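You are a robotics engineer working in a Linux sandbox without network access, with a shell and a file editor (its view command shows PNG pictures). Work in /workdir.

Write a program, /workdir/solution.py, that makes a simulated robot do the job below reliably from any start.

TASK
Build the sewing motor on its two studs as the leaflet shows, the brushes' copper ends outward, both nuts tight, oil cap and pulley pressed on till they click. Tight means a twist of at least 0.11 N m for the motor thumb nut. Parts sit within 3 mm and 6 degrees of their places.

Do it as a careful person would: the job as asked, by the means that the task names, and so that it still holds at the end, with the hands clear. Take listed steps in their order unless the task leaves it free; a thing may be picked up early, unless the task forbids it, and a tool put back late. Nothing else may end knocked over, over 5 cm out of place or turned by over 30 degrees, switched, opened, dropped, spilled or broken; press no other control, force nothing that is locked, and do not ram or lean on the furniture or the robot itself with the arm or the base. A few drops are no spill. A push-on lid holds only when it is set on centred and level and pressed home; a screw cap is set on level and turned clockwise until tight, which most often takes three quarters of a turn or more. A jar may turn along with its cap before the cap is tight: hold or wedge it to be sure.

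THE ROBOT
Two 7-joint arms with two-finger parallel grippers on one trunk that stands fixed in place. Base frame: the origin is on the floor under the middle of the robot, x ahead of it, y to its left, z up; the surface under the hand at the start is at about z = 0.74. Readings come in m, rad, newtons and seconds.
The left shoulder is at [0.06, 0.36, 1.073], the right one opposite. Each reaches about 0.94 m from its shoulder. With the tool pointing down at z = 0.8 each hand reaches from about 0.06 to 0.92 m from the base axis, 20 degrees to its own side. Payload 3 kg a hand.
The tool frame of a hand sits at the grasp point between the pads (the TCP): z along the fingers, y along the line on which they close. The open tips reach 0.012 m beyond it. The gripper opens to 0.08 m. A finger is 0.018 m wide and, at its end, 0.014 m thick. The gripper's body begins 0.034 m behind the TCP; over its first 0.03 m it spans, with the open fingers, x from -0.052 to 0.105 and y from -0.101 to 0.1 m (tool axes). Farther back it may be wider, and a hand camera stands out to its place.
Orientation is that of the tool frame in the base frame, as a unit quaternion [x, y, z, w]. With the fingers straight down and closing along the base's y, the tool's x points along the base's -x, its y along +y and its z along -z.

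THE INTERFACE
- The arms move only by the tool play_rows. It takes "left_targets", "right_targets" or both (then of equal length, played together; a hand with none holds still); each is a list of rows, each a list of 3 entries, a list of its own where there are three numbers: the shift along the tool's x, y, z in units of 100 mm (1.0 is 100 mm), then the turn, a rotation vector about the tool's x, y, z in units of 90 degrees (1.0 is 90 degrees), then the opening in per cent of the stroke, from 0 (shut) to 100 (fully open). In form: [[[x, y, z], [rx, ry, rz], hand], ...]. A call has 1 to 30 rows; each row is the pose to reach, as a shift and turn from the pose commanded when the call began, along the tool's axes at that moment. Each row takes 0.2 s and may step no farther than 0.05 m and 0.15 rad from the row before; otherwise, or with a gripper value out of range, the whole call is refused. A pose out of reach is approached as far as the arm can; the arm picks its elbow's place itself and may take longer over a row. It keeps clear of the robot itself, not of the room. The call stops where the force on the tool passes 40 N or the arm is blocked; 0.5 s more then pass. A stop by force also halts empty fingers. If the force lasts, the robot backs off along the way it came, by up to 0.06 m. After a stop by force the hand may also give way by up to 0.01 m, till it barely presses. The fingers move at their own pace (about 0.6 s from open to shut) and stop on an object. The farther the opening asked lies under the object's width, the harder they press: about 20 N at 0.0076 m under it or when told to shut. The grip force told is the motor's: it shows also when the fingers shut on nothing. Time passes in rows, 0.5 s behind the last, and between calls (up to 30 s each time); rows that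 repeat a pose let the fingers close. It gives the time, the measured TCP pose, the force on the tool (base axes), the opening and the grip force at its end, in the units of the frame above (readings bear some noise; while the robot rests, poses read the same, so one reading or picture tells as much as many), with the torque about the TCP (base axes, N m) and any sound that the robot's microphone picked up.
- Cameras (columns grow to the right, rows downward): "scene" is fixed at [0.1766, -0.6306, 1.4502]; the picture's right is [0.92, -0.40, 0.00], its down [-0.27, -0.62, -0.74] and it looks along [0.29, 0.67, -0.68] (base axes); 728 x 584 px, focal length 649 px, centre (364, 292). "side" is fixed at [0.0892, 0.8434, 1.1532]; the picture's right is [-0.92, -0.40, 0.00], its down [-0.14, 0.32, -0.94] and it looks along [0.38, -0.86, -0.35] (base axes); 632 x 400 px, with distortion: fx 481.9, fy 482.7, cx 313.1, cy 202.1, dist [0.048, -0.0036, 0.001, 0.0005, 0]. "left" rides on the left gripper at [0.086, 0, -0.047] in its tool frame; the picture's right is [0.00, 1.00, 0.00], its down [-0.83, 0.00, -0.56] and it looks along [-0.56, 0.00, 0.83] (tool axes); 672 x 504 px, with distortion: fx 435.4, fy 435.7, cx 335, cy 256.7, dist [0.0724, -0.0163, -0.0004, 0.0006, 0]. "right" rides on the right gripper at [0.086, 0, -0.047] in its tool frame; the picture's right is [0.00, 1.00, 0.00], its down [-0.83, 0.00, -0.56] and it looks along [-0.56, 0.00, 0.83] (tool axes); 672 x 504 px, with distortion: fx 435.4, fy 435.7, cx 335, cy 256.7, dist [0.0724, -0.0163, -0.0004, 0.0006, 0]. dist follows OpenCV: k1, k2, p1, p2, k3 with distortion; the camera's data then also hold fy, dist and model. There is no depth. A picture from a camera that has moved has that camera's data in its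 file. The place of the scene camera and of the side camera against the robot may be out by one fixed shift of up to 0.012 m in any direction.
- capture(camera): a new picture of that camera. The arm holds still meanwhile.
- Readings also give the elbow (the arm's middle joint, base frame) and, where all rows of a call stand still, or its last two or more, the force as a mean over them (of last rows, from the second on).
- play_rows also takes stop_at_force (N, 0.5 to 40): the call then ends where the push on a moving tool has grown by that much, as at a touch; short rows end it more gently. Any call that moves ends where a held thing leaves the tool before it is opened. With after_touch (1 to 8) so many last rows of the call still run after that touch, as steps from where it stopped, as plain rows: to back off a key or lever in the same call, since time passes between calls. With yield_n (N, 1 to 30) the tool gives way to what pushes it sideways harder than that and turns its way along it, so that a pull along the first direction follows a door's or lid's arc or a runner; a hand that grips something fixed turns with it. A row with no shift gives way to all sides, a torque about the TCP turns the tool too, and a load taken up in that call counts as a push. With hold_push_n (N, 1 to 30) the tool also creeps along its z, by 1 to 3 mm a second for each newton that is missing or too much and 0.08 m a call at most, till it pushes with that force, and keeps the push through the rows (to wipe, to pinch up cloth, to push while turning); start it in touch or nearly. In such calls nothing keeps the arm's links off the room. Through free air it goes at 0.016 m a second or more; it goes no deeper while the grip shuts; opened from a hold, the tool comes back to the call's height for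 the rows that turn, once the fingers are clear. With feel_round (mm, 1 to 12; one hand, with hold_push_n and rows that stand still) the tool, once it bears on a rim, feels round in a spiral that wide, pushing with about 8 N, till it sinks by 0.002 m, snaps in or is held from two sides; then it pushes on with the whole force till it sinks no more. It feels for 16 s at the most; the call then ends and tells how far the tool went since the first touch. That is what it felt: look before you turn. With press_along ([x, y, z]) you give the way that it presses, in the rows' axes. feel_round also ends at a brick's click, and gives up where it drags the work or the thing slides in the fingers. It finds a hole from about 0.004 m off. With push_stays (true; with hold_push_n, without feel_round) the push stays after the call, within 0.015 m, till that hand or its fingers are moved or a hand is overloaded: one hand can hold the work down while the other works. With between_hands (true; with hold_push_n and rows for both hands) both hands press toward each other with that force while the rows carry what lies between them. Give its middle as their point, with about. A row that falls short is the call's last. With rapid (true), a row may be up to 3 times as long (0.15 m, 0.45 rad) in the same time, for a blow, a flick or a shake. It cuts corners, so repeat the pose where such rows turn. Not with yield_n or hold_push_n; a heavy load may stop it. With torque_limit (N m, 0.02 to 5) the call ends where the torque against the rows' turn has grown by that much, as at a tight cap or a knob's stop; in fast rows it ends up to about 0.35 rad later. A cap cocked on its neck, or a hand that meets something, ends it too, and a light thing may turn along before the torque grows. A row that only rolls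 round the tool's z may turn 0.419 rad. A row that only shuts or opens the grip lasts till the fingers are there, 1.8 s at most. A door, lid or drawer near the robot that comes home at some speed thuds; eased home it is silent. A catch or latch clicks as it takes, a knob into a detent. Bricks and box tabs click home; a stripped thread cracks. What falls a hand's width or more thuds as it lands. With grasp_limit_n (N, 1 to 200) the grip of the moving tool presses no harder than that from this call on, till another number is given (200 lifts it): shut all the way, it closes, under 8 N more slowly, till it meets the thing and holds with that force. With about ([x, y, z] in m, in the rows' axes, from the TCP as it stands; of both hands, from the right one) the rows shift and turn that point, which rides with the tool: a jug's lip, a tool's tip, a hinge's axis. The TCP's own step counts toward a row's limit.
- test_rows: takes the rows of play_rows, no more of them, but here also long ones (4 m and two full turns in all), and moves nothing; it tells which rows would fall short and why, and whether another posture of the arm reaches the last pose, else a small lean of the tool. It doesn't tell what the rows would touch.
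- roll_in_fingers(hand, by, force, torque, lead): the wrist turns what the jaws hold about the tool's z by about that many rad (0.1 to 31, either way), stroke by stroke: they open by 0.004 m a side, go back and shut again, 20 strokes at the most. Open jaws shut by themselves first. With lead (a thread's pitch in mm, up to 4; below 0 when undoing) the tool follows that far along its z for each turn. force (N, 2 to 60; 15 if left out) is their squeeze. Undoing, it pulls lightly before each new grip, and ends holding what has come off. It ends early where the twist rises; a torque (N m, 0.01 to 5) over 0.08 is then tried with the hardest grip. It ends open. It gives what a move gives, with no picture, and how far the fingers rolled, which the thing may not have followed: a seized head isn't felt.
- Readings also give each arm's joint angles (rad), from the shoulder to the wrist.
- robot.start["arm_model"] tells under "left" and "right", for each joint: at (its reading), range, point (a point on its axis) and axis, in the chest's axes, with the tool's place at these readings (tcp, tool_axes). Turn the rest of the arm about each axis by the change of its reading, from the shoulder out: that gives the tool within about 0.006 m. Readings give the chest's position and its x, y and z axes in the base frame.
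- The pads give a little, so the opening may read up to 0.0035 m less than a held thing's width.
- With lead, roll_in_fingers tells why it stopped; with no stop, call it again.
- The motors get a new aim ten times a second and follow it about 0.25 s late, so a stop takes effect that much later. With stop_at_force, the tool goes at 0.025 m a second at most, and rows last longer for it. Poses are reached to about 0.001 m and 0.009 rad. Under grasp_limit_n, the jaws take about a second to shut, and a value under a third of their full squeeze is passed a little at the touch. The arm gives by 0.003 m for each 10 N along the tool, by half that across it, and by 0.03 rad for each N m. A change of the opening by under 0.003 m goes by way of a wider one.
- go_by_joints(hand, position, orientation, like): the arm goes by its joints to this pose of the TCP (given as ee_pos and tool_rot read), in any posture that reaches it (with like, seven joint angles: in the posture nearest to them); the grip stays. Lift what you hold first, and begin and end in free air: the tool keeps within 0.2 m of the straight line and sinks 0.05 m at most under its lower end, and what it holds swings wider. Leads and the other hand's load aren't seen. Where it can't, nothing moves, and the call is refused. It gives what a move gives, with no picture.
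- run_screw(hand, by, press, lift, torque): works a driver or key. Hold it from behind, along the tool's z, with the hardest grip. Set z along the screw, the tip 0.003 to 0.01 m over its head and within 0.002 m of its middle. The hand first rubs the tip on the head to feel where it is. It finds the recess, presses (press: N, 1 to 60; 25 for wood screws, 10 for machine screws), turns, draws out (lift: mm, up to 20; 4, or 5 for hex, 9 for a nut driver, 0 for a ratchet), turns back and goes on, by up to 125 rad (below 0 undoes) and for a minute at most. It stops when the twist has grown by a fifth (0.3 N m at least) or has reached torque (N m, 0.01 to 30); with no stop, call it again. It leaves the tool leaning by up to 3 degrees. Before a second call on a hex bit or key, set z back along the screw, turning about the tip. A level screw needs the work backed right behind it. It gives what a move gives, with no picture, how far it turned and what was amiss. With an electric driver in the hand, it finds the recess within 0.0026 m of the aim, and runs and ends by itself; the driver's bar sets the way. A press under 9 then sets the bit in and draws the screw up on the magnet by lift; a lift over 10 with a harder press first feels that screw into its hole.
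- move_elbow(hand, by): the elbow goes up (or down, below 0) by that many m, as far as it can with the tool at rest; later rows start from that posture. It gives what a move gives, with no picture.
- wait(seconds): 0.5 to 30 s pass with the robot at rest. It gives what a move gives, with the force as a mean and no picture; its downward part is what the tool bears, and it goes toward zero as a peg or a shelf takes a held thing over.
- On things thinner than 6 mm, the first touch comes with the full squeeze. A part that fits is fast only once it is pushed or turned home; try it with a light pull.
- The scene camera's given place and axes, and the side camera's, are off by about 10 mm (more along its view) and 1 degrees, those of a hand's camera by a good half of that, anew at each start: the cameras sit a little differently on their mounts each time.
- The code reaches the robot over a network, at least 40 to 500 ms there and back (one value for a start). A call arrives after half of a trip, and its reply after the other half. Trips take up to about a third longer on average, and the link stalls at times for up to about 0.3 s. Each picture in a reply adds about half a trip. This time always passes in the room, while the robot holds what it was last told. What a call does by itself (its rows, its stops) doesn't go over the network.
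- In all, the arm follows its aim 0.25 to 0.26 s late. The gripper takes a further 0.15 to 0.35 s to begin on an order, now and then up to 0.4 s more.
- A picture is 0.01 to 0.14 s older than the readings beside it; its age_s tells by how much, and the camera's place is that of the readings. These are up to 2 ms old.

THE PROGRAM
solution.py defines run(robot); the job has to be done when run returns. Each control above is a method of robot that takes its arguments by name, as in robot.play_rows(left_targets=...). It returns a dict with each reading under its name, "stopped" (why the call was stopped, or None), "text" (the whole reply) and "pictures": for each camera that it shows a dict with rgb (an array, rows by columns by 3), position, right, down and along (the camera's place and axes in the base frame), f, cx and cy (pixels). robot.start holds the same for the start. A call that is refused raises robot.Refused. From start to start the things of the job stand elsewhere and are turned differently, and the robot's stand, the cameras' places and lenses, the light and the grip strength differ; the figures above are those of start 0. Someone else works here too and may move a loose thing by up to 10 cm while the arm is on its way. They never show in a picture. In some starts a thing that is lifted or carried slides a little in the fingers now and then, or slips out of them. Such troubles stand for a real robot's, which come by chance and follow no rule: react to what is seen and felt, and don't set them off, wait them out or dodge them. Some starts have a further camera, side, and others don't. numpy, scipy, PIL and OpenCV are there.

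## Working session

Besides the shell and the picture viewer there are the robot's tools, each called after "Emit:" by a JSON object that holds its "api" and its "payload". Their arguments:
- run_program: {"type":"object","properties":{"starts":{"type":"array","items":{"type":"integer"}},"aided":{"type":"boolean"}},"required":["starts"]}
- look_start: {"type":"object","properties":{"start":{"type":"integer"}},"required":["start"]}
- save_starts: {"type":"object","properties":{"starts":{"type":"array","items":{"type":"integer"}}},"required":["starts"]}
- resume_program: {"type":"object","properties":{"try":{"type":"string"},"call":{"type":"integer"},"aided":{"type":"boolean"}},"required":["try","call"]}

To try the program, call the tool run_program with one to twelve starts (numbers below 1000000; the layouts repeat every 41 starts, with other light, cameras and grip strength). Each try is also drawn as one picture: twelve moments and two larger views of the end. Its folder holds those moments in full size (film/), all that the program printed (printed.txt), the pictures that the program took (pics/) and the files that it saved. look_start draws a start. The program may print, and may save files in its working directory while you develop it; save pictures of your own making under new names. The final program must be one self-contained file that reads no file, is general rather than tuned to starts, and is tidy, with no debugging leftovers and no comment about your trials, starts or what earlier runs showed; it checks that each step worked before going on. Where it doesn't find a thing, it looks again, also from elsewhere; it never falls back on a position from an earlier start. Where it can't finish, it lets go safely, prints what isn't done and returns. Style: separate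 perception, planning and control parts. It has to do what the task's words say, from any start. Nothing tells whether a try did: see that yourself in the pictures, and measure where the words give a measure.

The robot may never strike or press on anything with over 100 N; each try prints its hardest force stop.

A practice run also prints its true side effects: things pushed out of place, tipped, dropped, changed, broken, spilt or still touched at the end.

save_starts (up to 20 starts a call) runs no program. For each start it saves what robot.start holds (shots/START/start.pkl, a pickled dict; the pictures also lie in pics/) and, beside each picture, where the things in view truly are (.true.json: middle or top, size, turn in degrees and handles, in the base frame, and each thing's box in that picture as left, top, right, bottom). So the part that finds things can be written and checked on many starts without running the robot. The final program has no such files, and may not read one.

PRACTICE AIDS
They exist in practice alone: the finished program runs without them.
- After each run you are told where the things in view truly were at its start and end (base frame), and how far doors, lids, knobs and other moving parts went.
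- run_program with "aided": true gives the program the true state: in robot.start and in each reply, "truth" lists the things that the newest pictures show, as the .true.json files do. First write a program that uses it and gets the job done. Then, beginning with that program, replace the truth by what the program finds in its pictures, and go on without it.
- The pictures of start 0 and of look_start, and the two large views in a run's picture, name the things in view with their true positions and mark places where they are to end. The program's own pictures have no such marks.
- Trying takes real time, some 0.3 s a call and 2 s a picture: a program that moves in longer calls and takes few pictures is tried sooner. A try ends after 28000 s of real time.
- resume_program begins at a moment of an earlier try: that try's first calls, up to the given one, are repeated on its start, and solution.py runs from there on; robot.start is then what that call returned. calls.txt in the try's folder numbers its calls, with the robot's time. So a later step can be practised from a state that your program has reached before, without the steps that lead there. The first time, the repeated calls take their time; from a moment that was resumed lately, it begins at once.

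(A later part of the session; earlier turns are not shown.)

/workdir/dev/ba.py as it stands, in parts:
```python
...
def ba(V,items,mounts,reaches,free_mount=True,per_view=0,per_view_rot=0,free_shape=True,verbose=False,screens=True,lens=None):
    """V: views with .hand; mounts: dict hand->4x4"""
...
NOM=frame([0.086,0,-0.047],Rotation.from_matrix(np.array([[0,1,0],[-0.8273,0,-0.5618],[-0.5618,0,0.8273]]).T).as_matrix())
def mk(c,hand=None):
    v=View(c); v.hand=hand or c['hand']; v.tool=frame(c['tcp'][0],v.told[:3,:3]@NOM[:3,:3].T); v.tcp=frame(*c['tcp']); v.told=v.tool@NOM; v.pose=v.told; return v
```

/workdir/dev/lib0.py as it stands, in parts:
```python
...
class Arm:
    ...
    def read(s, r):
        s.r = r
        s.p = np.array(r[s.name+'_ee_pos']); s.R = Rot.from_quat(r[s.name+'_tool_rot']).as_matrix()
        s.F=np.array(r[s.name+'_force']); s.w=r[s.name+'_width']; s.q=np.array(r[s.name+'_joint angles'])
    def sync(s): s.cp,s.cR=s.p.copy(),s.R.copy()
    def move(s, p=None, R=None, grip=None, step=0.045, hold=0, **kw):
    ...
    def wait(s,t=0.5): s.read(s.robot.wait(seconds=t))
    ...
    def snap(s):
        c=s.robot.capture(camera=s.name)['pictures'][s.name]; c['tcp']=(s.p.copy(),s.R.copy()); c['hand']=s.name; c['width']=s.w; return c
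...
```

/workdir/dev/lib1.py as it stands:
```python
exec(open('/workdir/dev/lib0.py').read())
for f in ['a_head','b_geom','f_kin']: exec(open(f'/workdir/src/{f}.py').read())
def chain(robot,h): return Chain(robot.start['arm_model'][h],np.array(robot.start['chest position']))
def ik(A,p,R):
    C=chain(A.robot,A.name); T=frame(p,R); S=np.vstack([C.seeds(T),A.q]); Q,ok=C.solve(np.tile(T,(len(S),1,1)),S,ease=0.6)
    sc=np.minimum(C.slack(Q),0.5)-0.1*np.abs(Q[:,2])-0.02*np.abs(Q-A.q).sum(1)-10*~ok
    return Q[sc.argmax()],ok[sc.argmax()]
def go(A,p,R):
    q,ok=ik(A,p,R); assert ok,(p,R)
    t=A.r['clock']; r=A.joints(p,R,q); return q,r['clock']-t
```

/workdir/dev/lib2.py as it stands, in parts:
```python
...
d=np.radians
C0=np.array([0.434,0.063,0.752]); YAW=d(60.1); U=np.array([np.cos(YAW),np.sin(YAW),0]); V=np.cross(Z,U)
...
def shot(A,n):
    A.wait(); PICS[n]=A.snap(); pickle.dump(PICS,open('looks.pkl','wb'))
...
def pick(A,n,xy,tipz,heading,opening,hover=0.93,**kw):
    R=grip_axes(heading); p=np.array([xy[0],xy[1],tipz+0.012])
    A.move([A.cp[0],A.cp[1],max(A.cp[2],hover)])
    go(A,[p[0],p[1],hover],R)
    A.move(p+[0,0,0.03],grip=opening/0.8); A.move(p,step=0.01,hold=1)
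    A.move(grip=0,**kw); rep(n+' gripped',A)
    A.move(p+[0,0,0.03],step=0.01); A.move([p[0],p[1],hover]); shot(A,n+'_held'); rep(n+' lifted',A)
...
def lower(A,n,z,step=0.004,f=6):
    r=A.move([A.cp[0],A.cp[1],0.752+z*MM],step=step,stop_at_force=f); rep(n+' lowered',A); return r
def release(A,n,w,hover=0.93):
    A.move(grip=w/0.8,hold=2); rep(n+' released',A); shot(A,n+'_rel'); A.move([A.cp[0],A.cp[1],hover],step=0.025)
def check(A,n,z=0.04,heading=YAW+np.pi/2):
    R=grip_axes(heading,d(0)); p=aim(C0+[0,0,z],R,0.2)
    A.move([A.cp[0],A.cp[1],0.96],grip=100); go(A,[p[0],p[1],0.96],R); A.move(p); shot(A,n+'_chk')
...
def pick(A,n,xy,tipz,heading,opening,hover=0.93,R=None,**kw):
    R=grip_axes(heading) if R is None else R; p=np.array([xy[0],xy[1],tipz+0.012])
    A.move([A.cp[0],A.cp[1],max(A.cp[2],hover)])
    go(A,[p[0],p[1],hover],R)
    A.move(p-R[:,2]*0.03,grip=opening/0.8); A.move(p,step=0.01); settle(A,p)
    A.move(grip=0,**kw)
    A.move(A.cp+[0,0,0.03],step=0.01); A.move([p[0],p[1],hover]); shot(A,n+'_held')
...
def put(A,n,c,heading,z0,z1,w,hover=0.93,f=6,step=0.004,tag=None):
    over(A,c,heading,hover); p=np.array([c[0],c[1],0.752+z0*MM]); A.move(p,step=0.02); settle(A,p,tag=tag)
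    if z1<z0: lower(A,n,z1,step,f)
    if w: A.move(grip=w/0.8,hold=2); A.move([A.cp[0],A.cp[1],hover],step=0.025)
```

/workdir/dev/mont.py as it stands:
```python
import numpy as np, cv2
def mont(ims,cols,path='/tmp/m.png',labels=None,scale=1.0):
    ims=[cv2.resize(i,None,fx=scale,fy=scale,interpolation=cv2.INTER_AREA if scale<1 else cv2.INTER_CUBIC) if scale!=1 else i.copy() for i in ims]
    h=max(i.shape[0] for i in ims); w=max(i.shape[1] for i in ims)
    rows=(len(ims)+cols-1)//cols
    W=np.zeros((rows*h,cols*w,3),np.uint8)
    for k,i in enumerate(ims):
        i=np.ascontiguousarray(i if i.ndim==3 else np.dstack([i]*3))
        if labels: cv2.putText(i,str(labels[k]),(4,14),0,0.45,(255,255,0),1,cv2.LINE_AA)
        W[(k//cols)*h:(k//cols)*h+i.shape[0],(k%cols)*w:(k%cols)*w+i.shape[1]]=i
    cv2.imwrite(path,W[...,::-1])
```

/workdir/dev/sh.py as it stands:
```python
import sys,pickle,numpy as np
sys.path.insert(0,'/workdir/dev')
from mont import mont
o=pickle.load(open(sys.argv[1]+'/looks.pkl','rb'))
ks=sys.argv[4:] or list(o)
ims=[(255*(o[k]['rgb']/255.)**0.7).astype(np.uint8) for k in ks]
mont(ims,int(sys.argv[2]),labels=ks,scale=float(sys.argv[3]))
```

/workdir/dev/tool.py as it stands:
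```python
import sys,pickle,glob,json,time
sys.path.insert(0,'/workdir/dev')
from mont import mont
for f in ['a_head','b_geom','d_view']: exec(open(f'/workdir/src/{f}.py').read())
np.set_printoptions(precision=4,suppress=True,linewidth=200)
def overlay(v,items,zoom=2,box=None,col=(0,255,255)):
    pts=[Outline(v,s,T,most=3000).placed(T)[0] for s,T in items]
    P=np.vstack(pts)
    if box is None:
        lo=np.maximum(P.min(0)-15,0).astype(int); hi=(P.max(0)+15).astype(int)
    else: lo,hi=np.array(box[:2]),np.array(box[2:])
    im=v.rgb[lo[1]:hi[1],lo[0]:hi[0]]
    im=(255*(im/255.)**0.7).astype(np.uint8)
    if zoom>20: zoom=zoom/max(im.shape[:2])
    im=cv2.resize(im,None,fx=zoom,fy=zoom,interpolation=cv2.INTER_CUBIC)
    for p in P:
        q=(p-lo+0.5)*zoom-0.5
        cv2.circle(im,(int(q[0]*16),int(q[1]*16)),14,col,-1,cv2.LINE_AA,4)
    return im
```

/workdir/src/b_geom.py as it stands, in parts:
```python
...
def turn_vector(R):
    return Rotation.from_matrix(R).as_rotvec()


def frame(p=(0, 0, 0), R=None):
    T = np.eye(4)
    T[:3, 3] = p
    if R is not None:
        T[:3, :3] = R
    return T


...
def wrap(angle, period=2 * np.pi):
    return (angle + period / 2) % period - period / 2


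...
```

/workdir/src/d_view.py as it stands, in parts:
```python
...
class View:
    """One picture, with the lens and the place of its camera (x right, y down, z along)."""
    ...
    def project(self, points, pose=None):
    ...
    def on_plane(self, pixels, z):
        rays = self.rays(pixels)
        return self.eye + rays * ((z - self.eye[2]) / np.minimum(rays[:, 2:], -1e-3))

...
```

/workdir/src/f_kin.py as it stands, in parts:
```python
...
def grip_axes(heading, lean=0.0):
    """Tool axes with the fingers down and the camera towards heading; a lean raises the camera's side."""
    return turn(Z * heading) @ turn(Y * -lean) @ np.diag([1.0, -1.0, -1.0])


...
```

Emit:
{"api": "run_program", "payload": {"starts": [0], "aided": true}}

```text
start 0: the program ran to its end; ended at 782 s after 490 calls; force stops 0; side effects: mo nut is still touched; picture: runs/014_start0/film.png
truly, at the start (base frame, m): lower end shield middle [0.434, 0.063, 0.825], turned 60.0 degrees; bearing bush middle [0.33, 0.176, 0.759], turned 177.0 degrees; felt oil wick middle [0.38, 0.226, 0.761], turned -90.0 degrees; bearing bush middle [0.493, -0.333, 0.759], turned 28.0 degrees; felt oil wick middle [0.38, -0.146, 0.761], turned -90.0 degrees; brush plate middle [0.414, 0.423, 0.76], turned -178.0 degrees; carbon brush middle [0.574, 0.054, 0.758], turned -53.0 degrees; carbon brush middle [0.587, 0.289, 0.758], turned 24.0 degrees; field stack middle [0.341, 0.341, 0.776], turned 170.0 degrees; armature middle [0.467, 0.315, 0.769], turned 1.0 degrees; cooling fan middle [0.46, -0.085, 0.762], turned -90.0 degrees; thrust washer middle [0.46, -0.155, 0.763], turned -90.0 degrees; upper end shield middle [0.309, -0.237, 0.761], turned 90.0 degrees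; stud sleeve middle [0.38, -0.21, 0.761], turned -90.0 degrees; stud sleeve middle [0.38, -0.27, 0.761], turned -90.0 degrees; oil cap middle [0.323, -0.142, 0.757], turned -38.0 degrees
truly, at the end (base frame, m): lower end shield middle [0.434, 0.063, 0.825], turned 60.0 degrees; bearing bush middle [0.434, 0.063, 0.784], turned -144.0 degrees; felt oil wick middle [0.434, 0.063, 0.787], turned -52.0 degrees; bearing bush middle [0.434, 0.063, 0.877], turned 70.0 degrees; felt oil wick middle [0.434, 0.063, 0.88], turned -50.0 degrees; brush plate middle [0.434, 0.063, 0.802], turned -120.0 degrees; carbon brush middle [0.448, 0.053, 0.803], turned -120.0 degrees; carbon brush middle [0.418, 0.07, 0.803], turned 60.0 degrees; field stack middle [0.434, 0.063, 0.834], turned -120.0 degrees; armature middle [0.434, 0.063, 0.84], turned 71.0 degrees; cooling fan middle [0.433, 0.063, 0.861], turned -50.0 degrees; thrust washer middle [0.434, 0.063, 0.868], turned -50.0 degrees; upper end shield middle [0.434, 0.063, 0.864], turned -120.0 degrees; stud sleeve middle [0.448, 0.086, 0.882], turned -60.0 degrees; stud sleeve middle [0.42, 0.04, 0.882], turned -50.0 degrees; oil cap middle [0.434, 0.063, 0.882], turned 2.0 degrees
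bush [[0.1, -0.7, 0.3], [0.1, -0.7, 0.3], [0.1, 1.1, 0.0], [-0.3, 0.3, -0.7]] [-2.  3.  0.]
wick [[0.6, 0.2, -0.1], [-0.1, 0.5, -0.3], [-0.4, -0.3, 0.0], [0.3, -0.7, -0.3]] [-2. -1. -3.]
plate [[0.2, 0.2, -0.6], [0.0, 0.2, 0.3], [0.0, 0.2, 0.3], [-0.4, -0.7, -0.6]] [2. 1. 1.]
plate lowered z147.1 w54.0 F [ 1.  0. -0.] stopped  ["left joints allow a turn about the tool's z of: [5.411, -0.349]"]
brush1 lowered z66.9 w15.1 F [0. 1. 0.] stopped  ["left joints allow a turn about the tool's z of: [6.109, -1.047]"]
brush2 lowered z66.3 w14.9 F [-0. -1.  0.] stopped  ["left joints allow a turn about the tool's z of: [2.967, -4.189]"]
field lowered z166.8 w53.8 F [-0.  0. -4.] stopped  ["right joints allow a turn about the tool's z of: [2.443, -4.014]"]
arm lowered z50.0 w33.5 F [-0. -1. -0.] stopped  ["left joints allow a turn about the tool's z of: [3.84, -1.745]"]
arm2 lowered z133.2 w5.9 F [ 0.  0. -2.] stopped  ["left joints allow a turn about the tool's z of: [6.109, -0.175]"]
fan lowered z117.6 w38.0 F [0. 0. 1.] stopped  ["right joints allow a turn about the tool's z of: [2.967, -4.014]"]
washer lowered z126.1 w14.5 F [1. 0. 0.] stopped  ["right joints allow a turn about the tool's z of: [2.967, -4.014]"]
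shield lowered z124.8 w53.9 F [1. 0. 0.] stopped  ["left joints allow a turn about the tool's z of: [6.109, -0.349]"]
bush2 lowered z138.7 w15.1 F [0. 1. 1.] stopped  ["right joints allow a turn about the tool's z of: [2.967, -4.014]"]
wick2 lowered z138.0 w27.0 F [-1. -1.  1.] stopped  ["right joints allow a turn about the tool's z of: [2.967, -4.014]"]
cap lowered z141.1 w33.2 F [ 0. -0. -0.] stopped  ["right joints allow a turn about the tool's z of: [2.967, -4.014]"]
cap lowered z139.6 w33.2 F [-3. -3. 16.]  ["right joints allow a turn about the tool's z of: [2.967, -4.014]", 'heard: snap']
cap lowered z139.5 w32.9 F [-2. -3. 16.]  ["right joints allow a turn about the tool's z of: [2.967, -4.014]"]
cap released z139.5 w44.2 F [-0. -0. -0.]  ["right joints allow a turn about the tool's z of: [2.967, -4.014]"]
sleeve1 lowered z159.7 w10.8 F [ 1. -0. -0.] stopped  ["right joints allow a turn about the tool's z of: [2.793, -4.014]"]
sleeve2 lowered z140.4 w11.0 F [ 0.  0. -1.] stopped  ["right joints allow a turn about the tool's z of: [2.443, -4.014]"]
nut1 lowered z161.5 w17.5 F [ 0.  0. -0.] stopped  ["right joints allow a turn about the tool's z of: [2.793, -4.014]"]
```

```bash
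cd /workdir; tail -3 runs/014_start0/calls.txt; cat > solution.py <<'EOF'
exec(open('/workdir/dev/lib2.py').read())
exec(open('/workdir/dev/ba.py').read()); exec(open('/workdir/dev/shapes0.py').read())
mounts=pickle.load(open('/tmp/m0.pkl','rb'))
def note(A): return [l[:200] for l in A.r['text'].split('\n') if not l.startswith(('left_','right_','chest','clock')) and 'allow' not in l]
def run(robot):
    B=Arm(robot,'right'); B.grip=0
    H=YAW+np.pi
    def roll(a,n,grip,hold=0,**kw):
        rows=[[[0,0,0],[0,0,a*k/n/90],grip] for k in range(1,n+1)]; rows+=rows[-1:]*hold
        B.read(robot.play_rows(right_targets=rows,**kw))
    def st(n): print(n,'z%.1f'%((B.p[2]-0.752)*1000),'h%.0f'%np.degrees(wrap(np.arctan2(B.R[1,0],B.R[0,0])-H)),'w%.1f'%(B.w*1000),B.F.round(0),B.r['right_wrist_torque'],'t%.0f'%B.r['clock'],note(B))
    roll(50,5,0,hold_push_n=3,torque_limit=0.2); st('a')
    for k in range(5):
        roll(0,1,30); roll(-100,5,30); roll(0,1,0); roll(100,6,0,hold_push_n=3,torque_limit=0.2); st('b')
    roll(0,1,30); roll(-50,5,30); shot(B,'nut_mid')
    for k in range(3):
        B.read(robot.roll_in_fingers(hand='right',by=6.0,force=15,torque=0.15,lead=1.0)); st('r')
    shot(B,'nut_end'); B.sync(); B.grip=40; check(B,'nut',0.13)
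    # small steps
    R=grip_axes(YAW+np.pi/2); p=aim(C0+[0,0,0.12],R,0.15); B.move(p); log=[]
    for s in [(0,0),(0.3,0),(0.3,0),(0.3,0),(0.3,0),(-0.3,0),(-0.3,0),(-0.3,0),(0,0.5),(0,0.5),(0,-0.5),(0,-0.5),(1,1),(-1,-1),(2,0),(-2,0),(0,0),(5,5),(-5,-5),(0,20),(0,-20)]:
        B.move(B.cp+np.r_[s,0]*MM); B.wait(); c=B.snap(); c['cmd']=(B.cp.copy(),B.cR.copy()); c['q']=B.q; log.append(c)
    pickle.dump(log,open('steps.pkl','wb'))
    R=grip_axes(d(180),d(20)); go(B,aim([0.42,-0.33,0.76],R,0.2),R); shot(B,'nut2')
EOF
```

```text
488 779.9 s play_rows
489 781.3 s wait
490 781.7 s capture
```

Emit:
{"api": "resume_program", "payload": {"try": "runs/014_start0", "call": 489, "aided": true}}

```text
start 0: the program ran to its end; ended at 955 s after 102 calls; force stops 0; side effects: none; picture: runs/015_start0/film.png
truly, at the start (base frame, m): lower end shield middle [0.434, 0.063, 0.825], turned 60.0 degrees; bearing bush middle [0.33, 0.176, 0.759], turned 177.0 degrees; felt oil wick middle [0.38, 0.226, 0.761], turned -90.0 degrees; bearing bush middle [0.493, -0.333, 0.759], turned 28.0 degrees; felt oil wick middle [0.38, -0.146, 0.761], turned -90.0 degrees; brush plate middle [0.414, 0.423, 0.76], turned -178.0 degrees; carbon brush middle [0.574, 0.054, 0.758], turned -53.0 degrees; carbon brush middle [0.587, 0.289, 0.758], turned 24.0 degrees; field stack middle [0.341, 0.341, 0.776], turned 170.0 degrees; armature middle [0.467, 0.315, 0.769], turned 1.0 degrees; cooling fan middle [0.46, -0.085, 0.762], turned -90.0 degrees; thrust washer middle [0.46, -0.155, 0.763], turned -90.0 degrees; upper end shield middle [0.309, -0.237, 0.761], turned 90.0 degrees; stud sleeve middle [0.38, -0.21, 0.761], turned -90.0 degrees; stud sleeve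 middle [0.38, -0.27, 0.761], turned -90.0 degrees; oil cap middle [0.323, -0.142, 0.757], turned -38.0 degrees
truly, at the end (base frame, m): lower end shield middle [0.439, 0.058, 0.825], turned 65.0 degrees; bearing bush middle [0.44, 0.058, 0.784], turned -100.0 degrees; felt oil wick middle [0.439, 0.058, 0.787], turned -46.0 degrees; bearing bush middle [0.439, 0.057, 0.877], turned 150.0 degrees; felt oil wick middle [0.439, 0.057, 0.88], turned -43.0 degrees; brush plate middle [0.439, 0.058, 0.802], turned -115.0 degrees; carbon brush middle [0.453, 0.049, 0.803], turned -115.0 degrees; carbon brush middle [0.424, 0.065, 0.803], turned 65.0 degrees; field stack middle [0.439, 0.058, 0.834], turned -115.0 degrees; armature middle [0.439, 0.058, 0.84], turned -73.0 degrees; cooling fan middle [0.439, 0.058, 0.861], turned 166.0 degrees; upper end shield middle [0.439, 0.058, 0.864], turned -115.0 degrees; stud sleeve middle [0.45, 0.082, 0.882], turned -52.0 degrees; stud sleeve middle [0.428, 0.034, 0.882], turned -48.0 degrees; oil cap middle [0.439, 0.057, 0.882], turned 9.0 degrees; motor thumb nut middle [0.45, 0.082, 0.897], turned 1.0 degrees
a z156.5 h-50 w17.3 [-2. -2.  4.] [0.04, 0.05, -0.01] t784 []
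b z154.8 h-50 w17.1 [-3.  1.  2.] [-0.03, -0.02, 0.01] t792 []
b z153.0 h-50 w16.9 [-2.  0.  3.] [0.0, 0.04, 0.01] t799 []
b z152.4 h-50 w17.0 [-1. -1.  4.] [-0.02, -0.02, 0.03] t806 []
b z150.6 h-51 w17.5 [ 0. -0.  2.] [0.01, 0.06, -0.03] t813 []
b z149.7 h-50 w17.2 [-0. -1.  2.] [-0.01, -0.02, 0.0] t820 []
r z148.9 h-82 w17.7 [ 0. -2.  1.] [0.05, -0.02, 0.0] t832 ['fingers rolled: 1.431', 'strokes: 2', 'stopped: it has come off its thread and is still held']
r z150.8 h-103 w15.5 [-1.  2.  0.] [-0.01, 0.01, 0.03] t851 ['fingers rolled: 0.541', 'strokes: 3', 'stopped: it has come off its thread and is still held']
r z148.2 h-90 w0.0 [-0. -0.  0.] [0.02, 0.03, -0.02] t872 ['fingers rolled: 0.0', 'strokes: 0', 'stopped: the grip shut on nothing']
```

```bash
cd /workdir; python - <<'EOF'
exec(open('/workdir/dev/ba.py').read()); exec(open('/workdir/dev/shapes0.py').read())
log=pickle.load(open('runs/015_start0/steps.pkl','rb'))
mounts=pickle.load(open('/tmp/m0.pkl','rb'))
# true camera motion from the picture: track corners, use known depth by plane fit is hard -> use shift of the motor top and of the board
g=[cv2.cvtColor(c['rgb'],cv2.COLOR_RGB2GRAY).astype(np.float32) for c in log]
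V=[mk(c) for c in log]
for v in V: v.pose=v.told@mounts['right']
tgt=np.array([0.439,0.058,0.752+0.125]); px=V[0].project(tgt[None])[0]
x,y=px.astype(int); tpl=g[0][y-70:y+70,x-90:x+90]
for c,v,im in zip(log,V,g):
    p=v.project(tgt[None])[0]
    W=np.array([[1,0,p[0]-(px[0]-x)-90],[0,1,p[1]-(px[1]-y)-70]],np.float32)
    cc,W=cv2.findTransformECC(tpl,im,W,cv2.MOTION_AFFINE,(3,100,1e-6),None,1)
    q=W@np.array([90+px[0]-x,70+px[1]-y,1])
    out=[]
    for pose in (v.pose,frame(*c['cmd'])@NOM@mounts['right'],v.tcp@NOM@mounts['right'],View(c).told@mounts['right']):
        v.pose=pose; out.append((v.on_plane([q],tgt[2])[0]-tgt)[:2]*1000)
    print(((c['cmd'][0]-log[0]['cmd'][0])*1000).round(1),((c['tcp'][0]-c['cmd'][0])*1000).round(1),(turn_vector(c['tcp'][1]@c['cmd'][1].T)*1000).round(0),*[o.round(2) for o in out])
EOF
python dev/sh.py runs/015_start0 2 1
```

```text
[0. 0. 0.] [ 0.4  0.3 -0.8] [ 2. -1. -0.] [0. 0.] [ 0.02 -0.63] [-0.03  0.15] [ 0.73 -0.66]
[0.3 0.  0. ] [ 0.1  0.3 -0.8] [ 2. -1. -0.] [ 0.   -0.01] [ 0.32 -0.63] [-0.03  0.15] [ 0.73 -0.66]
[0.6 0.  0. ] [-0.2  0.3  0.2] [ 2. -1. -0.] [-0.04 -0.  ] [-0.07 -0.21] [-0.07  0.15] [ 0.6  -0.63]
[0.9 0.  0. ] [-0.4  0.3  0.2] [ 2. -1. -0.] [ 0.06 -0.  ] [ 0.23 -0.22] [0.03 0.15] [ 0.6  -0.63]
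[1.2 0.  0. ] [ 0.1 -0.2  0.3] [ 2. -1. -0.] [-0.06 -0.09] [-0.45  0.22] [-0.09  0.04] [ 0.31 -0.44]
[0.9 0.  0. ] [ 0.4 -0.2  0.2] [ 2. -1. -0.] [-0.1  -0.06] [-0.72  0.22] [-0.13  0.08] [ 0.24 -0.45]
[0.6 0.  0. ] [ 0.7 -0.2  0.2] [ 2. -1. -0.] [-0.13 -0.05] [-1.05  0.22] [-0.16  0.08] [ 0.31 -0.45]
[0.3 0.  0. ] [0.  0.1 0.5] [ 2. -1. -0.] [ 0.06 -0.31] [-0.35 -0.2 ] [ 0.03 -0.17] [ 0.28 -0.74]
[0.3 0.5 0. ] [ 0.  -0.4  0.4] [ 2. -1. -0.] [-0.02 -0.27] [-0.37  0.29] [-0.05 -0.13] [ 0.27 -0.74]
[0.3 1.  0. ] [ 0.  -0.9  0.5] [ 2. -1. -0.] [ 0.04 -0.32] [-0.38  0.78] [ 0.   -0.18] [ 0.26 -0.75]
[0.3 0.5 0. ] [ 0.  -0.4  0.5] [ 2. -1. -0.] [ 0.04 -0.32] [-0.38  0.28] [ 0.   -0.18] [ 0.26 -0.75]
[ 0.3 -0.   0. ] [0.  0.1 0.5] [ 2. -1. -0.] [ 0.04 -0.32] [-0.38 -0.22] [ 0.   -0.18] [ 0.26 -0.75]
[1.3 1.  0. ] [ 0.5 -0.   0.3] [ 2. -1. -0.] [0.02 0.1 ] [-0.75  0.23] [-0.    0.25] [ 0.17 -0.49]
[ 0.3 -0.   0. ] [0.1 0.1 0.4] [ 2. -1. -0.] [ 0.1 -0.3] [-0.35 -0.23] [ 0.07 -0.15] [ 0.23 -0.61]
[ 2.3 -0.   0. ] [ 0.1 -0.5  0.4] [ 2. -1. -0.] [ 0.17 -0.04] [-0.28  0.64] [0.13 0.12] [ 0.19 -0.58]
[ 0.3 -0.   0. ] [ 0.  -0.6  0.5] [ 2. -1. -0.] [ 0.5  -0.12] [0.08 0.71] [0.47 0.05] [ 0.5  -0.59]
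[ 0.3 -0.   0. ] [ 0.  -0.7  0.5] [ 2. -1. -0.] [ 0.48 -0.2 ] [0.07 0.73] [ 0.45 -0.03] [ 0.48 -0.57]
[5.3 5.  0. ] [ 0.2 -0.4  0.5] [ 2. -1. -0.] [-0.31 -0.27] [-0.91  0.36] [-0.36 -0.11] [ 0.05 -0.87]
[0.3 0.  0. ] [0.5 0.1 0.4] [ 2. -1. -0.] [0.29 0.19] [-0.59  0.25] [0.24 0.33] [ 0.59 -0.69]
[ 0.3 20.   0. ] [-0.6 -0.7 -0. ] [ 2. -1. -0.] [ 0.04 -1.14] [ 0.53 -0.47] [-0.03 -1.  ] [ 0.24 -1.44]
[ 0.3 -0.   0. ] [0.1 0.1 0.7] [ 2. -1. -0.] [ 0.   -0.13] [-0.62  0.05] [-0.01  0.01] [ 0.43 -0.51]
```

View /tmp/m.png

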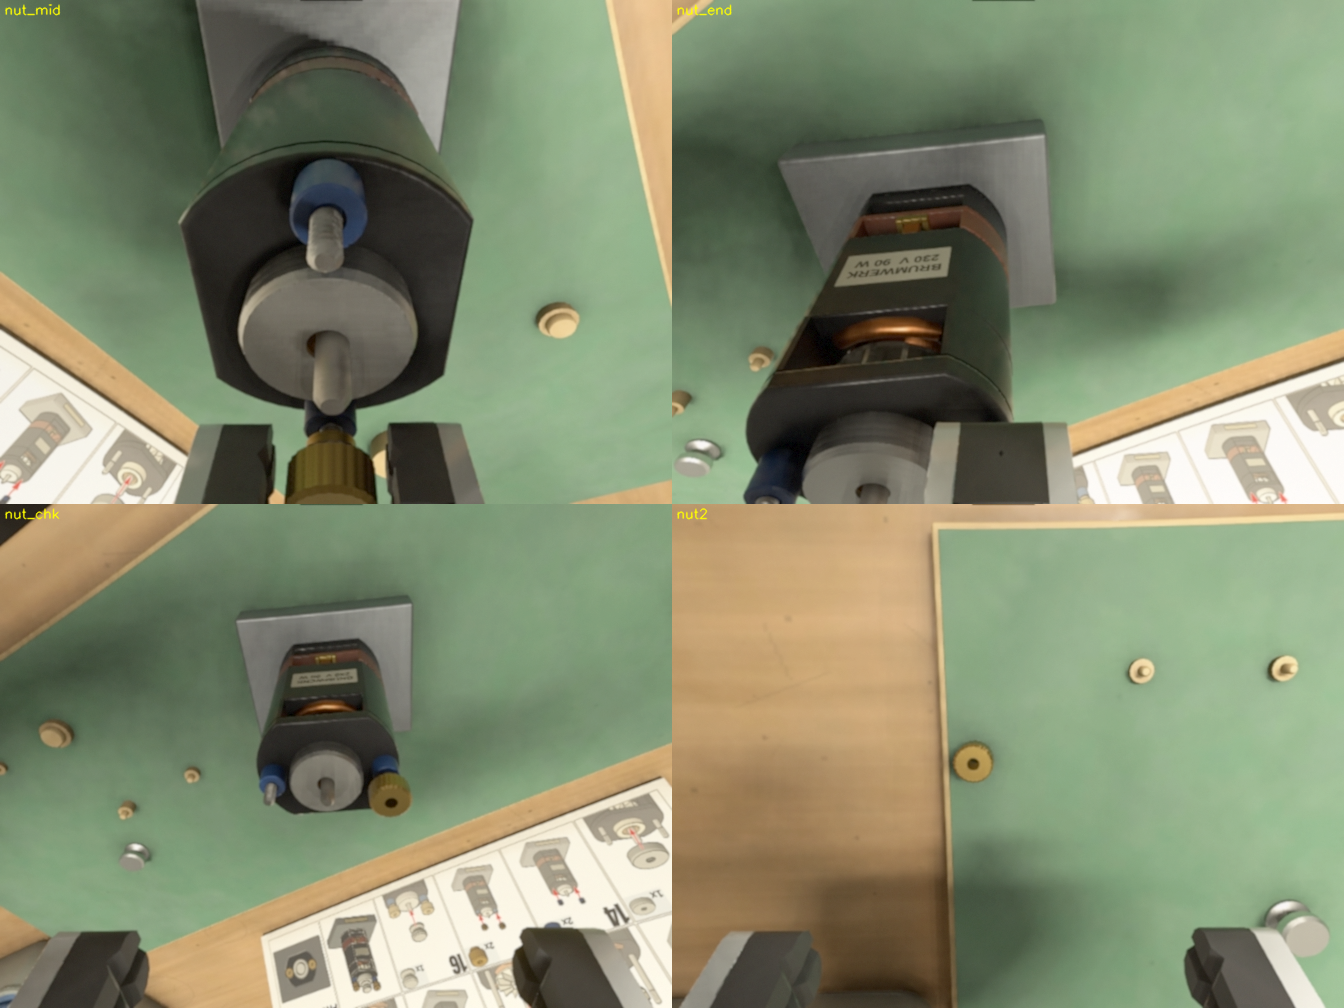

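```bash
cd /workdir; python - <<'EOF'
exec(open('/workdir/dev/ba.py').read()); exec(open('/workdir/dev/shapes0.py').read())
mounts=pickle.load(open('/tmp/m0.pkl','rb')); pickle.dump(mounts,open('/workdir/dev/m0.pkl','wb'))
o=pickle.load(open('runs/015_start0/looks.pkl','rb'))
v=mk(o['nut2']); v.pose=v.told@mounts['right']; print(v.on_plane([[301,260]],0.766))
EOF
cat > solution.py <<'EOF'
exec(open('/workdir/dev/lib2.py').read())
def note(A): return [l[:60] for l in A.r['text'].split('\n') if not l.startswith(('left_','right_','chest','clock')) and 'allow' not in l]
def run(robot):
    B=Arm(robot,'right'); B.grip=0
    H=YAW+np.pi
    def roll(a,n,grip,hold=0,dz=0,pre=None,**kw):
        rows=[[[0,0,dz*k/n/100],[0,0,a*k/n/90],grip] for k in range(1,n+1)]; rows+=rows[-1:]*hold
        if pre is not None: rows=[[[0,0,0],[0,0,0],pre]]+rows
        B.read(robot.play_rows(right_targets=rows,**kw))
    def ang(): return np.degrees(wrap(np.arctan2(B.R[1,0],B.R[0,0])-H))
    def st(n): print(n,'z%.1f'%((B.p[2]-0.752)*1000),'h%.0f'%ang(),'w%.1f'%(B.w*1000),B.F.round(0),B.r['right_wrist_torque'][2],'t%.0f'%B.r['clock'],*note(B))
    def screw(tag,n,lim):
        for k in range(n):
            roll(ang()-50,5,30,pre=30); 
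            if k%4==0: shot(B,tag+str(k))
            roll(100,10,0,pre=0,dz=0.25,torque_limit=lim); st(k)
            if B.r['stopped']: break
    B.sync(); B.move(B.cp-[0,0,0.008],step=0.002,stop_at_force=5); st('push')
    roll(50,5,0,dz=0.2,torque_limit=0.08); st('a')
    screw('n1_',30,0.08)
    for k in range(3):
        roll(-1e-3+ang()-30,5,30,pre=30); shot(B,'tight%d'%k); roll(0,1,0)
        for j in range(6):
            roll(3,2,0,hold=2); st('fine')
            if abs(B.r['right_wrist_torque'][2])>0.12+0.04*k: break
    roll(ang(),5,30,pre=30); B.sync(); B.grip=30; check(B,'n1',0.13)
EOF
```

```text
[[ 0.4196 -0.3439  0.766 ]]
```

Emit:
{"api": "resume_program", "payload": {"try": "runs/014_start0", "call": 489, "aided": true}}

```text
start 0: the program ran to its end; ended at 993 s after 94 calls; force stops 0; side effects: none; picture: runs/016_start0/film.png
truly, at the start (base frame, m): lower end shield middle [0.434, 0.063, 0.825], turned 60.0 degrees; bearing bush middle [0.33, 0.176, 0.759], turned 177.0 degrees; felt oil wick middle [0.38, 0.226, 0.761], turned -90.0 degrees; bearing bush middle [0.493, -0.333, 0.759], turned 28.0 degrees; felt oil wick middle [0.38, -0.146, 0.761], turned -90.0 degrees; brush plate middle [0.414, 0.423, 0.76], turned -178.0 degrees; carbon brush middle [0.574, 0.054, 0.758], turned -53.0 degrees; carbon brush middle [0.587, 0.289, 0.758], turned 24.0 degrees; field stack middle [0.341, 0.341, 0.776], turned 170.0 degrees; armature middle [0.467, 0.315, 0.769], turned 1.0 degrees; cooling fan middle [0.46, -0.085, 0.762], turned -90.0 degrees; thrust washer middle [0.46, -0.155, 0.763], turned -90.0 degrees; upper end shield middle [0.309, -0.237, 0.761], turned 90.0 degrees; stud sleeve middle [0.38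, -0.21, 0.761], turned -90.0 degrees; stud sleeve middle [0.38, -0.27, 0.761], turned -90.0 degrees; oil cap middle [0.323, -0.142, 0.757], turned -38.0 degrees
truly, at the end (base frame, m): lower end shield middle [0.434, 0.063, 0.825], turned 60.0 degrees; bearing bush middle [0.434, 0.064, 0.877], turned 71.0 degrees; brush plate middle [0.435, 0.064, 0.802], turned -120.0 degrees; carbon brush middle [0.42, 0.072, 0.803], turned 60.0 degrees; field stack middle [0.435, 0.064, 0.834], turned -120.0 degrees; armature middle [0.434, 0.063, 0.84], turned 70.0 degrees; cooling fan middle [0.434, 0.063, 0.861], turned -50.0 degrees; upper end shield middle [0.435, 0.063, 0.864], turned -120.0 degrees; stud sleeve middle [0.448, 0.086, 0.882], turned -51.0 degrees; stud sleeve middle [0.421, 0.041, 0.882], turned -50.0 degrees; oil cap middle [0.435, 0.064, 0.882], turned 1.0 degrees; motor thumb nut middle [0.448, 0.086, 0.894], turned -70.0 degrees; motor thumb nut middle [0.419, -0.344, 0.759], turned -48.0 degrees; belt pulley middle [0.504, -0.189, 0.76], turned -179.0 degrees; sewing motor board middle [0.475, 0.04, 0.753], turned -90.0 degrees; sewing motor leaflet middle [0.768, 0.037, 0.873], turned -88.0 degrees
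push z156.6 h0 w17.3 [-0.  0. -0.] 0.02 t784 stopped in row 4 (right hand): the force on the tool changed
a z156.5 h-50 w17.3 [ 0. -0. -0.] 0.01 t785
0 z155.7 h-50 w17.1 [-3.  1.  0.] 0.04 t794
1 z155.7 h-50 w17.1 [-2. -1.  0.] 0.0 t800
2 z155.6 h-50 w17.3 [-3.  1.  0.] -0.02 t806
3 z156.3 h-50 w17.2 [-3.  1. -1.] 0.01 t812
4 z155.4 h-50 w17.1 [-2.  1.  0.] 0.02 t820
5 z155.0 h-50 w16.9 [-3.  2.  0.] -0.02 t826
6 z155.4 h-50 w17.0 [-3.  1.  0.] 0.02 t832
7 z154.8 h-50 w17.1 [-4.  0.  1.] 0.0 t838
8 z154.8 h-50 w17.5 [-2.  1.  0.] -0.04 t846
9 z154.7 h-50 w17.1 [-2.  0.  0.] -0.01 t852
10 z154.4 h-50 w17.1 [-0.  1.  0.] 0.01 t859
11 z154.0 h-50 w17.0 [-1.  2.  0.] 0.02 t865
12 z153.5 h-50 w17.5 [-1.  0. -0.] 0.04 t873
13 z153.8 h-50 w17.3 [-3.  1.  0.] -0.01 t879
14 z153.5 h-50 w16.9 [-1.  1.  1.] 0.02 t885
15 z153.4 h-50 w16.7 [-2.  1.  0.] 0.02 t892
16 z153.2 h-50 w17.1 [-1.  2. -0.] 0.01 t900
17 z152.9 h-50 w17.2 [-1.  0.  0.] 0.0 t906
18 z152.5 h-50 w17.0 [-2.  0.  1.] -0.01 t912
19 z152.4 h-50 w16.7 [ 1.  1. -1.] -0.05 t918
20 z152.5 h-50 w16.9 [-3.  1.  0.] 0.02 t926
21 z152.2 h33 w17.3 [1. 2. 1.] -0.03 t931 stopped in row 4 (right hand): the torque grew by the amount
fine z152.1 h27 w17.4 [-0.  1. -0.] 0.06 t939
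fine z152.1 h24 w17.4 [-0. -0.  0.] 0.08 t941
fine z152.1 h21 w17.4 [-0.  0. -0.] 0.06 t943
fine z152.1 h18 w17.4 [-0.  2.  0.] 0.08 t944
fine z152.1 h15 w17.2 [ 0. -0.  0.] 0.0 t946
fine z152.1 h12 w17.2 [0. 0. 0.] 0.03 t948
fine z152.3 h27 w17.4 [-0. -0.  0.] 0.01 t956
fine z152.3 h24 w17.4 [ 0. -0. -0.] 0.05 t957
fine z152.3 h21 w17.4 [-0.  0.  0.] 0.08 t959
fine z152.3 h18 w17.4 [ 1.  0. -0.] 0.05 t961
fine z152.3 h15 w17.4 [-0.  1. -1.] 0.08 t963
fine z152.3 h12 w17.4 [-0. -0. -0.] 0.07 t964
fine z152.5 h27 w17.1 [ 1. -0.  1.] 0.01 t972
fine z152.5 h24 w17.0 [ 0. -0. -0.] 0.05 t974
fine z152.5 h21 w17.3 [ 0.  0. -0.] 0.06 t976
fine z152.5 h18 w17.3 [-0. -1.  0.] 0.07 t978
fine z152.5 h15 w17.4 [0. 1. 0.] -0.01 t979
fine z152.5 h12 w17.4 [-0. -0. -1.] 0.09 t981
```

```bash
cd /workdir; cat > solution.py <<'EOF'
exec(open('/workdir/dev/lib2.py').read())
def note(A): return [l[:50] for l in A.r['text'].split('\n') if not l.startswith(('left_','right_','chest','clock')) and 'allow' not in l]
def run(robot):
    B=Arm(robot,'right'); B.grip=0
    H=YAW+np.pi
    def roll(a,n,grip,hold=0,dz=0,pre=None,**kw):
        rows=[[[0,0,dz*k/n/100],[0,0,a*k/n/90],grip] for k in range(1,n+1)]; rows+=rows[-1:]*hold
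        if pre is not None: rows=[[[0,0,0],[0,0,0],pre]]+rows
        B.read(robot.play_rows(right_targets=rows,**kw))
    def ang(): return np.degrees(wrap(np.arctan2(B.R[1,0],B.R[0,0])-H))
    def tq():
        t=[B.r['right_wrist_torque'][2]]
        for k in range(4): B.wait(); t.append(B.r['right_wrist_torque'][2])
        return round(np.mean(t),3)
    def nut():
        r=robot.capture(camera='right'); return [(t['yaw'],t['centre'][2]) for t in r['truth'] if ('nut' in t['name'] and t['centre'][2]>0.85) or 'lower' in t['name']]
    def st(n,*a): print(n,'z%.1f'%((B.p[2]-0.752)*1000),'h%.0f'%ang(),'w%.1f'%(B.w*1000),B.r['right_grasp_force'],'t%.0f'%B.r['clock'],*note(B),*a)
    def two(dz=0.22):
        rows=[];z=0
        for s in range(2):
            rows+=[[[0,0,z],[0,0,0],30]]+[[[0,0,z],[0,0,-100*k/5/90],30] for k in range(1,6)]+[[[0,0,z],[0,0,-100/90],0]]
            rows+=[[[0,0,z+dz*k/500],[0,0,-100*(5-k)/5/90],0] for k in range(1,6)]+[[[0,0,z+dz/100],[0,0,0],0]]; z+=dz/100
        B.read(robot.play_rows(right_targets=rows))
    B.sync(); B.move(B.cp-[0,0,0.008],step=0.002,stop_at_force=5)
    roll(50,5,0,dz=0.2); st('a',nut())
    for k in range(12): two(); st(k,tq() if k>8 else '',nut())
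    for lim,grip in ((40,0),(60,0)):
        roll(ang()-45,5,30,pre=30); roll(0,1,grip,grasp_limit_n=lim); B.wait(1)
        for j in range(9):
            roll(8,2,grip,hold=1); t=tq(); st('fine%d'%lim,t,nut())
            if t>0.2: break
        if t>0.2: break
    roll(ang(),5,30,pre=30,grasp_limit_n=200); roll(0,1,1); B.wait(1); st('1pc'); roll(0,1,30); B.sync(); B.grip=30; B.move(B.cp+[0,0,0.04])
    pick(B,'pulley',(0.5043,-0.189),0.752+0.006,d(200),36,0.95); put(B,'pulley',C0,H,172,150,0,0.95,f=5,step=0.002); shot(B,'pulley_on')
    lower(B,'pulley',145,0.001,25); lower(B,'pulley',145,0.001,25); release(B,'pulley',30,0.95); check(B,'pulley',0.13)
EOF
```

```text
(no output)
```

Emit:
{"api": "resume_program", "payload": {"try": "runs/014_start0", "call": 489, "aided": true}}

```text
start 0: the program ran to its end; ended at 1135 s after 197 calls; force stops 0; side effects: none; picture: runs/017_start0/film.png
truly, at the start (base frame, m): lower end shield middle [0.434, 0.063, 0.825], turned 60.0 degrees; bearing bush middle [0.33, 0.176, 0.759], turned 177.0 degrees; felt oil wick middle [0.38, 0.226, 0.761], turned -90.0 degrees; bearing bush middle [0.493, -0.333, 0.759], turned 28.0 degrees; felt oil wick middle [0.38, -0.146, 0.761], turned -90.0 degrees; brush plate middle [0.414, 0.423, 0.76], turned -178.0 degrees; carbon brush middle [0.574, 0.054, 0.758], turned -53.0 degrees; carbon brush middle [0.587, 0.289, 0.758], turned 24.0 degrees; field stack middle [0.341, 0.341, 0.776], turned 170.0 degrees; armature middle [0.467, 0.315, 0.769], turned 1.0 degrees; cooling fan middle [0.46, -0.085, 0.762], turned -90.0 degrees; thrust washer middle [0.46, -0.155, 0.763], turned -90.0 degrees; upper end shield middle [0.309, -0.237, 0.761],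 turned 90.0 degrees; stud sleeve middle [0.38, -0.21, 0.761], turned -90.0 degrees; stud sleeve middle [0.38, -0.27, 0.761], turned -90.0 degrees; oil cap middle [0.323, -0.142, 0.757], turned -38.0 degrees
truly, at the end (base frame, m): lower end shield middle [0.435, 0.063, 0.825], turned 60.0 degrees; brush plate middle [0.435, 0.064, 0.802], turned -120.0 degrees; carbon brush middle [0.42, 0.072, 0.803], turned 60.0 degrees; field stack middle [0.435, 0.064, 0.834], turned -121.0 degrees; armature middle [0.434, 0.064, 0.84], turned 70.0 degrees; cooling fan middle [0.434, 0.063, 0.861], turned -50.0 degrees; upper end shield middle [0.435, 0.064, 0.864], turned -120.0 degrees; stud sleeve middle [0.448, 0.086, 0.882], turned -51.0 degrees; stud sleeve middle [0.422, 0.041, 0.882], turned -51.0 degrees; oil cap middle [0.435, 0.064, 0.882], turned 1.0 degrees; motor thumb nut middle [0.448, 0.086, 0.894], turned -82.0 degrees; motor thumb nut middle [0.419, -0.344, 0.759], turned -48.0 degrees; belt pulley middle [0.434, 0.064, 0.897], turned -139.0 degrees; sewing motor board middle [0.475, 0.04, 0.753], turned -90.0 degrees; sewing motor leaflet middle [0.768, 0.037, 0.873], turned -88.0 degrees
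4  [(60.0, 0.825), (-125.0, 0.898)]
2 z154.4 h-50 w17.0 20.0 t812  [(60.0, 0.825), (34.0, 0.897)]
3 z154.9 h-50 w17.2 19.7 t821  [(60.0, 0.825), (-166.0, 0.897)]
4 z154.1 h-50 w16.6 19.8 t830  [(60.0, 0.825), (-7.0, 0.896)]
5 z154.1 h-50 w17.4 20.1 t840  [(60.0, 0.825), (153.0, 0.896)]
6 z153.6 h-50 w17.3 19.6 t849  [(60.0, 0.825), (-48.0, 0.895)]
7 z153.4 h-50 w17.4 19.8 t858  [(60.0, 0.825), (111.0, 0.895)]
8 z153.2 h-50 w17.4 19.9 t867  [(60.0, 0.825), (-89.0, 0.895)]
9 z152.4 h-50 w17.3 20.1 t882 0.006 [(60.0, 0.825), (70.0, 0.894)]
10 z152.0 h-50 w17.1 20.5 t897 -0.01 [(60.0, 0.825), (-73.0, 0.894)]
11 z151.7 h-50 w17.4 20.0 t912 -0.012 [(60.0, 0.825), (-79.0, 0.894)]
fine40 z151.6 h37 w17.2 20.1 t925 0.012 [(60.0, 0.825), (-79.0, 0.894)]
fine40 z151.6 h29 w17.3 20.2 t933 0.004 [(60.0, 0.825), (-79.0, 0.894)]
fine40 z151.7 h21 w17.0 20.1 t941 0.022 [(60.0, 0.825), (-80.0, 0.894)]
fine40 z151.7 h13 w17.0 20.3 t949 0.028 [(60.0, 0.825), (-80.0, 0.894)]
fine40 z151.7 h5 w17.1 19.8 t957 0.06 [(60.0, 0.825), (-80.0, 0.894)]
fine40 z151.7 h-3 w17.4 20.2 t965 0.022 [(60.0, 0.825), (-80.0, 0.894)]
fine40 z151.7 h-11 w17.2 20.0 t973 -0.022 [(60.0, 0.825), (-80.0, 0.894)]
fine40 z151.7 h-19 w17.1 20.1 t981 0.01 [(60.0, 0.825), (-80.0, 0.894)]
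fine40 z151.7 h-27 w17.2 20.1 t989 0.004 [(60.0, 0.825), (-81.0, 0.894)]
fine60 z151.8 h37 w17.4 20.0 t1003 0.02 [(60.0, 0.825), (-81.0, 0.894)]
fine60 z151.7 h29 w17.3 20.4 t1011 0.004 [(60.0, 0.825), (-81.0, 0.894)]
fine60 z151.7 h21 w16.9 20.0 t1019 0.024 [(60.0, 0.825), (-81.0, 0.894)]
fine60 z151.7 h13 w16.9 20.0 t1027 0.016 [(60.0, 0.825), (-81.0, 0.894)]
fine60 z151.7 h5 w17.4 20.1 t1035 0.022 [(60.0, 0.825), (-81.0, 0.894)]
fine60 z151.7 h-3 w17.5 19.9 t1043 0.03 [(60.0, 0.825), (-81.0, 0.894)]
fine60 z151.7 h-11 w17.3 20.2 t1051 -0.024 [(60.0, 0.825), (-82.0, 0.894)]
fine60 z151.7 h-19 w17.2 19.9 t1059 0.016 [(60.0, 0.825), (-82.0, 0.894)]
fine60 z151.7 h-27 w16.9 19.6 t1067 0.042 [(60.0, 0.825), (-82.0, 0.894)]
1pc z151.7 h0 w17.4 21.3 t1073
pulley lowered z153.8 w21.3 F [ 0.  2. -1.] stopped  ["right joints allow a turn about the tool's z of: [2.443, -4.014]", 'heard: snap']
pulley lowered z152.7 w21.3 F [-1.  1. 15.]  ["right joints allow a turn about the tool's z of: [2.967, -4.014]"]
pulley lowered z152.7 w21.3 F [-1.  1. 13.]  ["right joints allow a turn about the tool's z of: [2.967, -4.014]"]
pulley released z152.7 w30.3 F [-1.  1. -0.]  ["right joints allow a turn about the tool's z of: [2.443, -4.014]"]
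```

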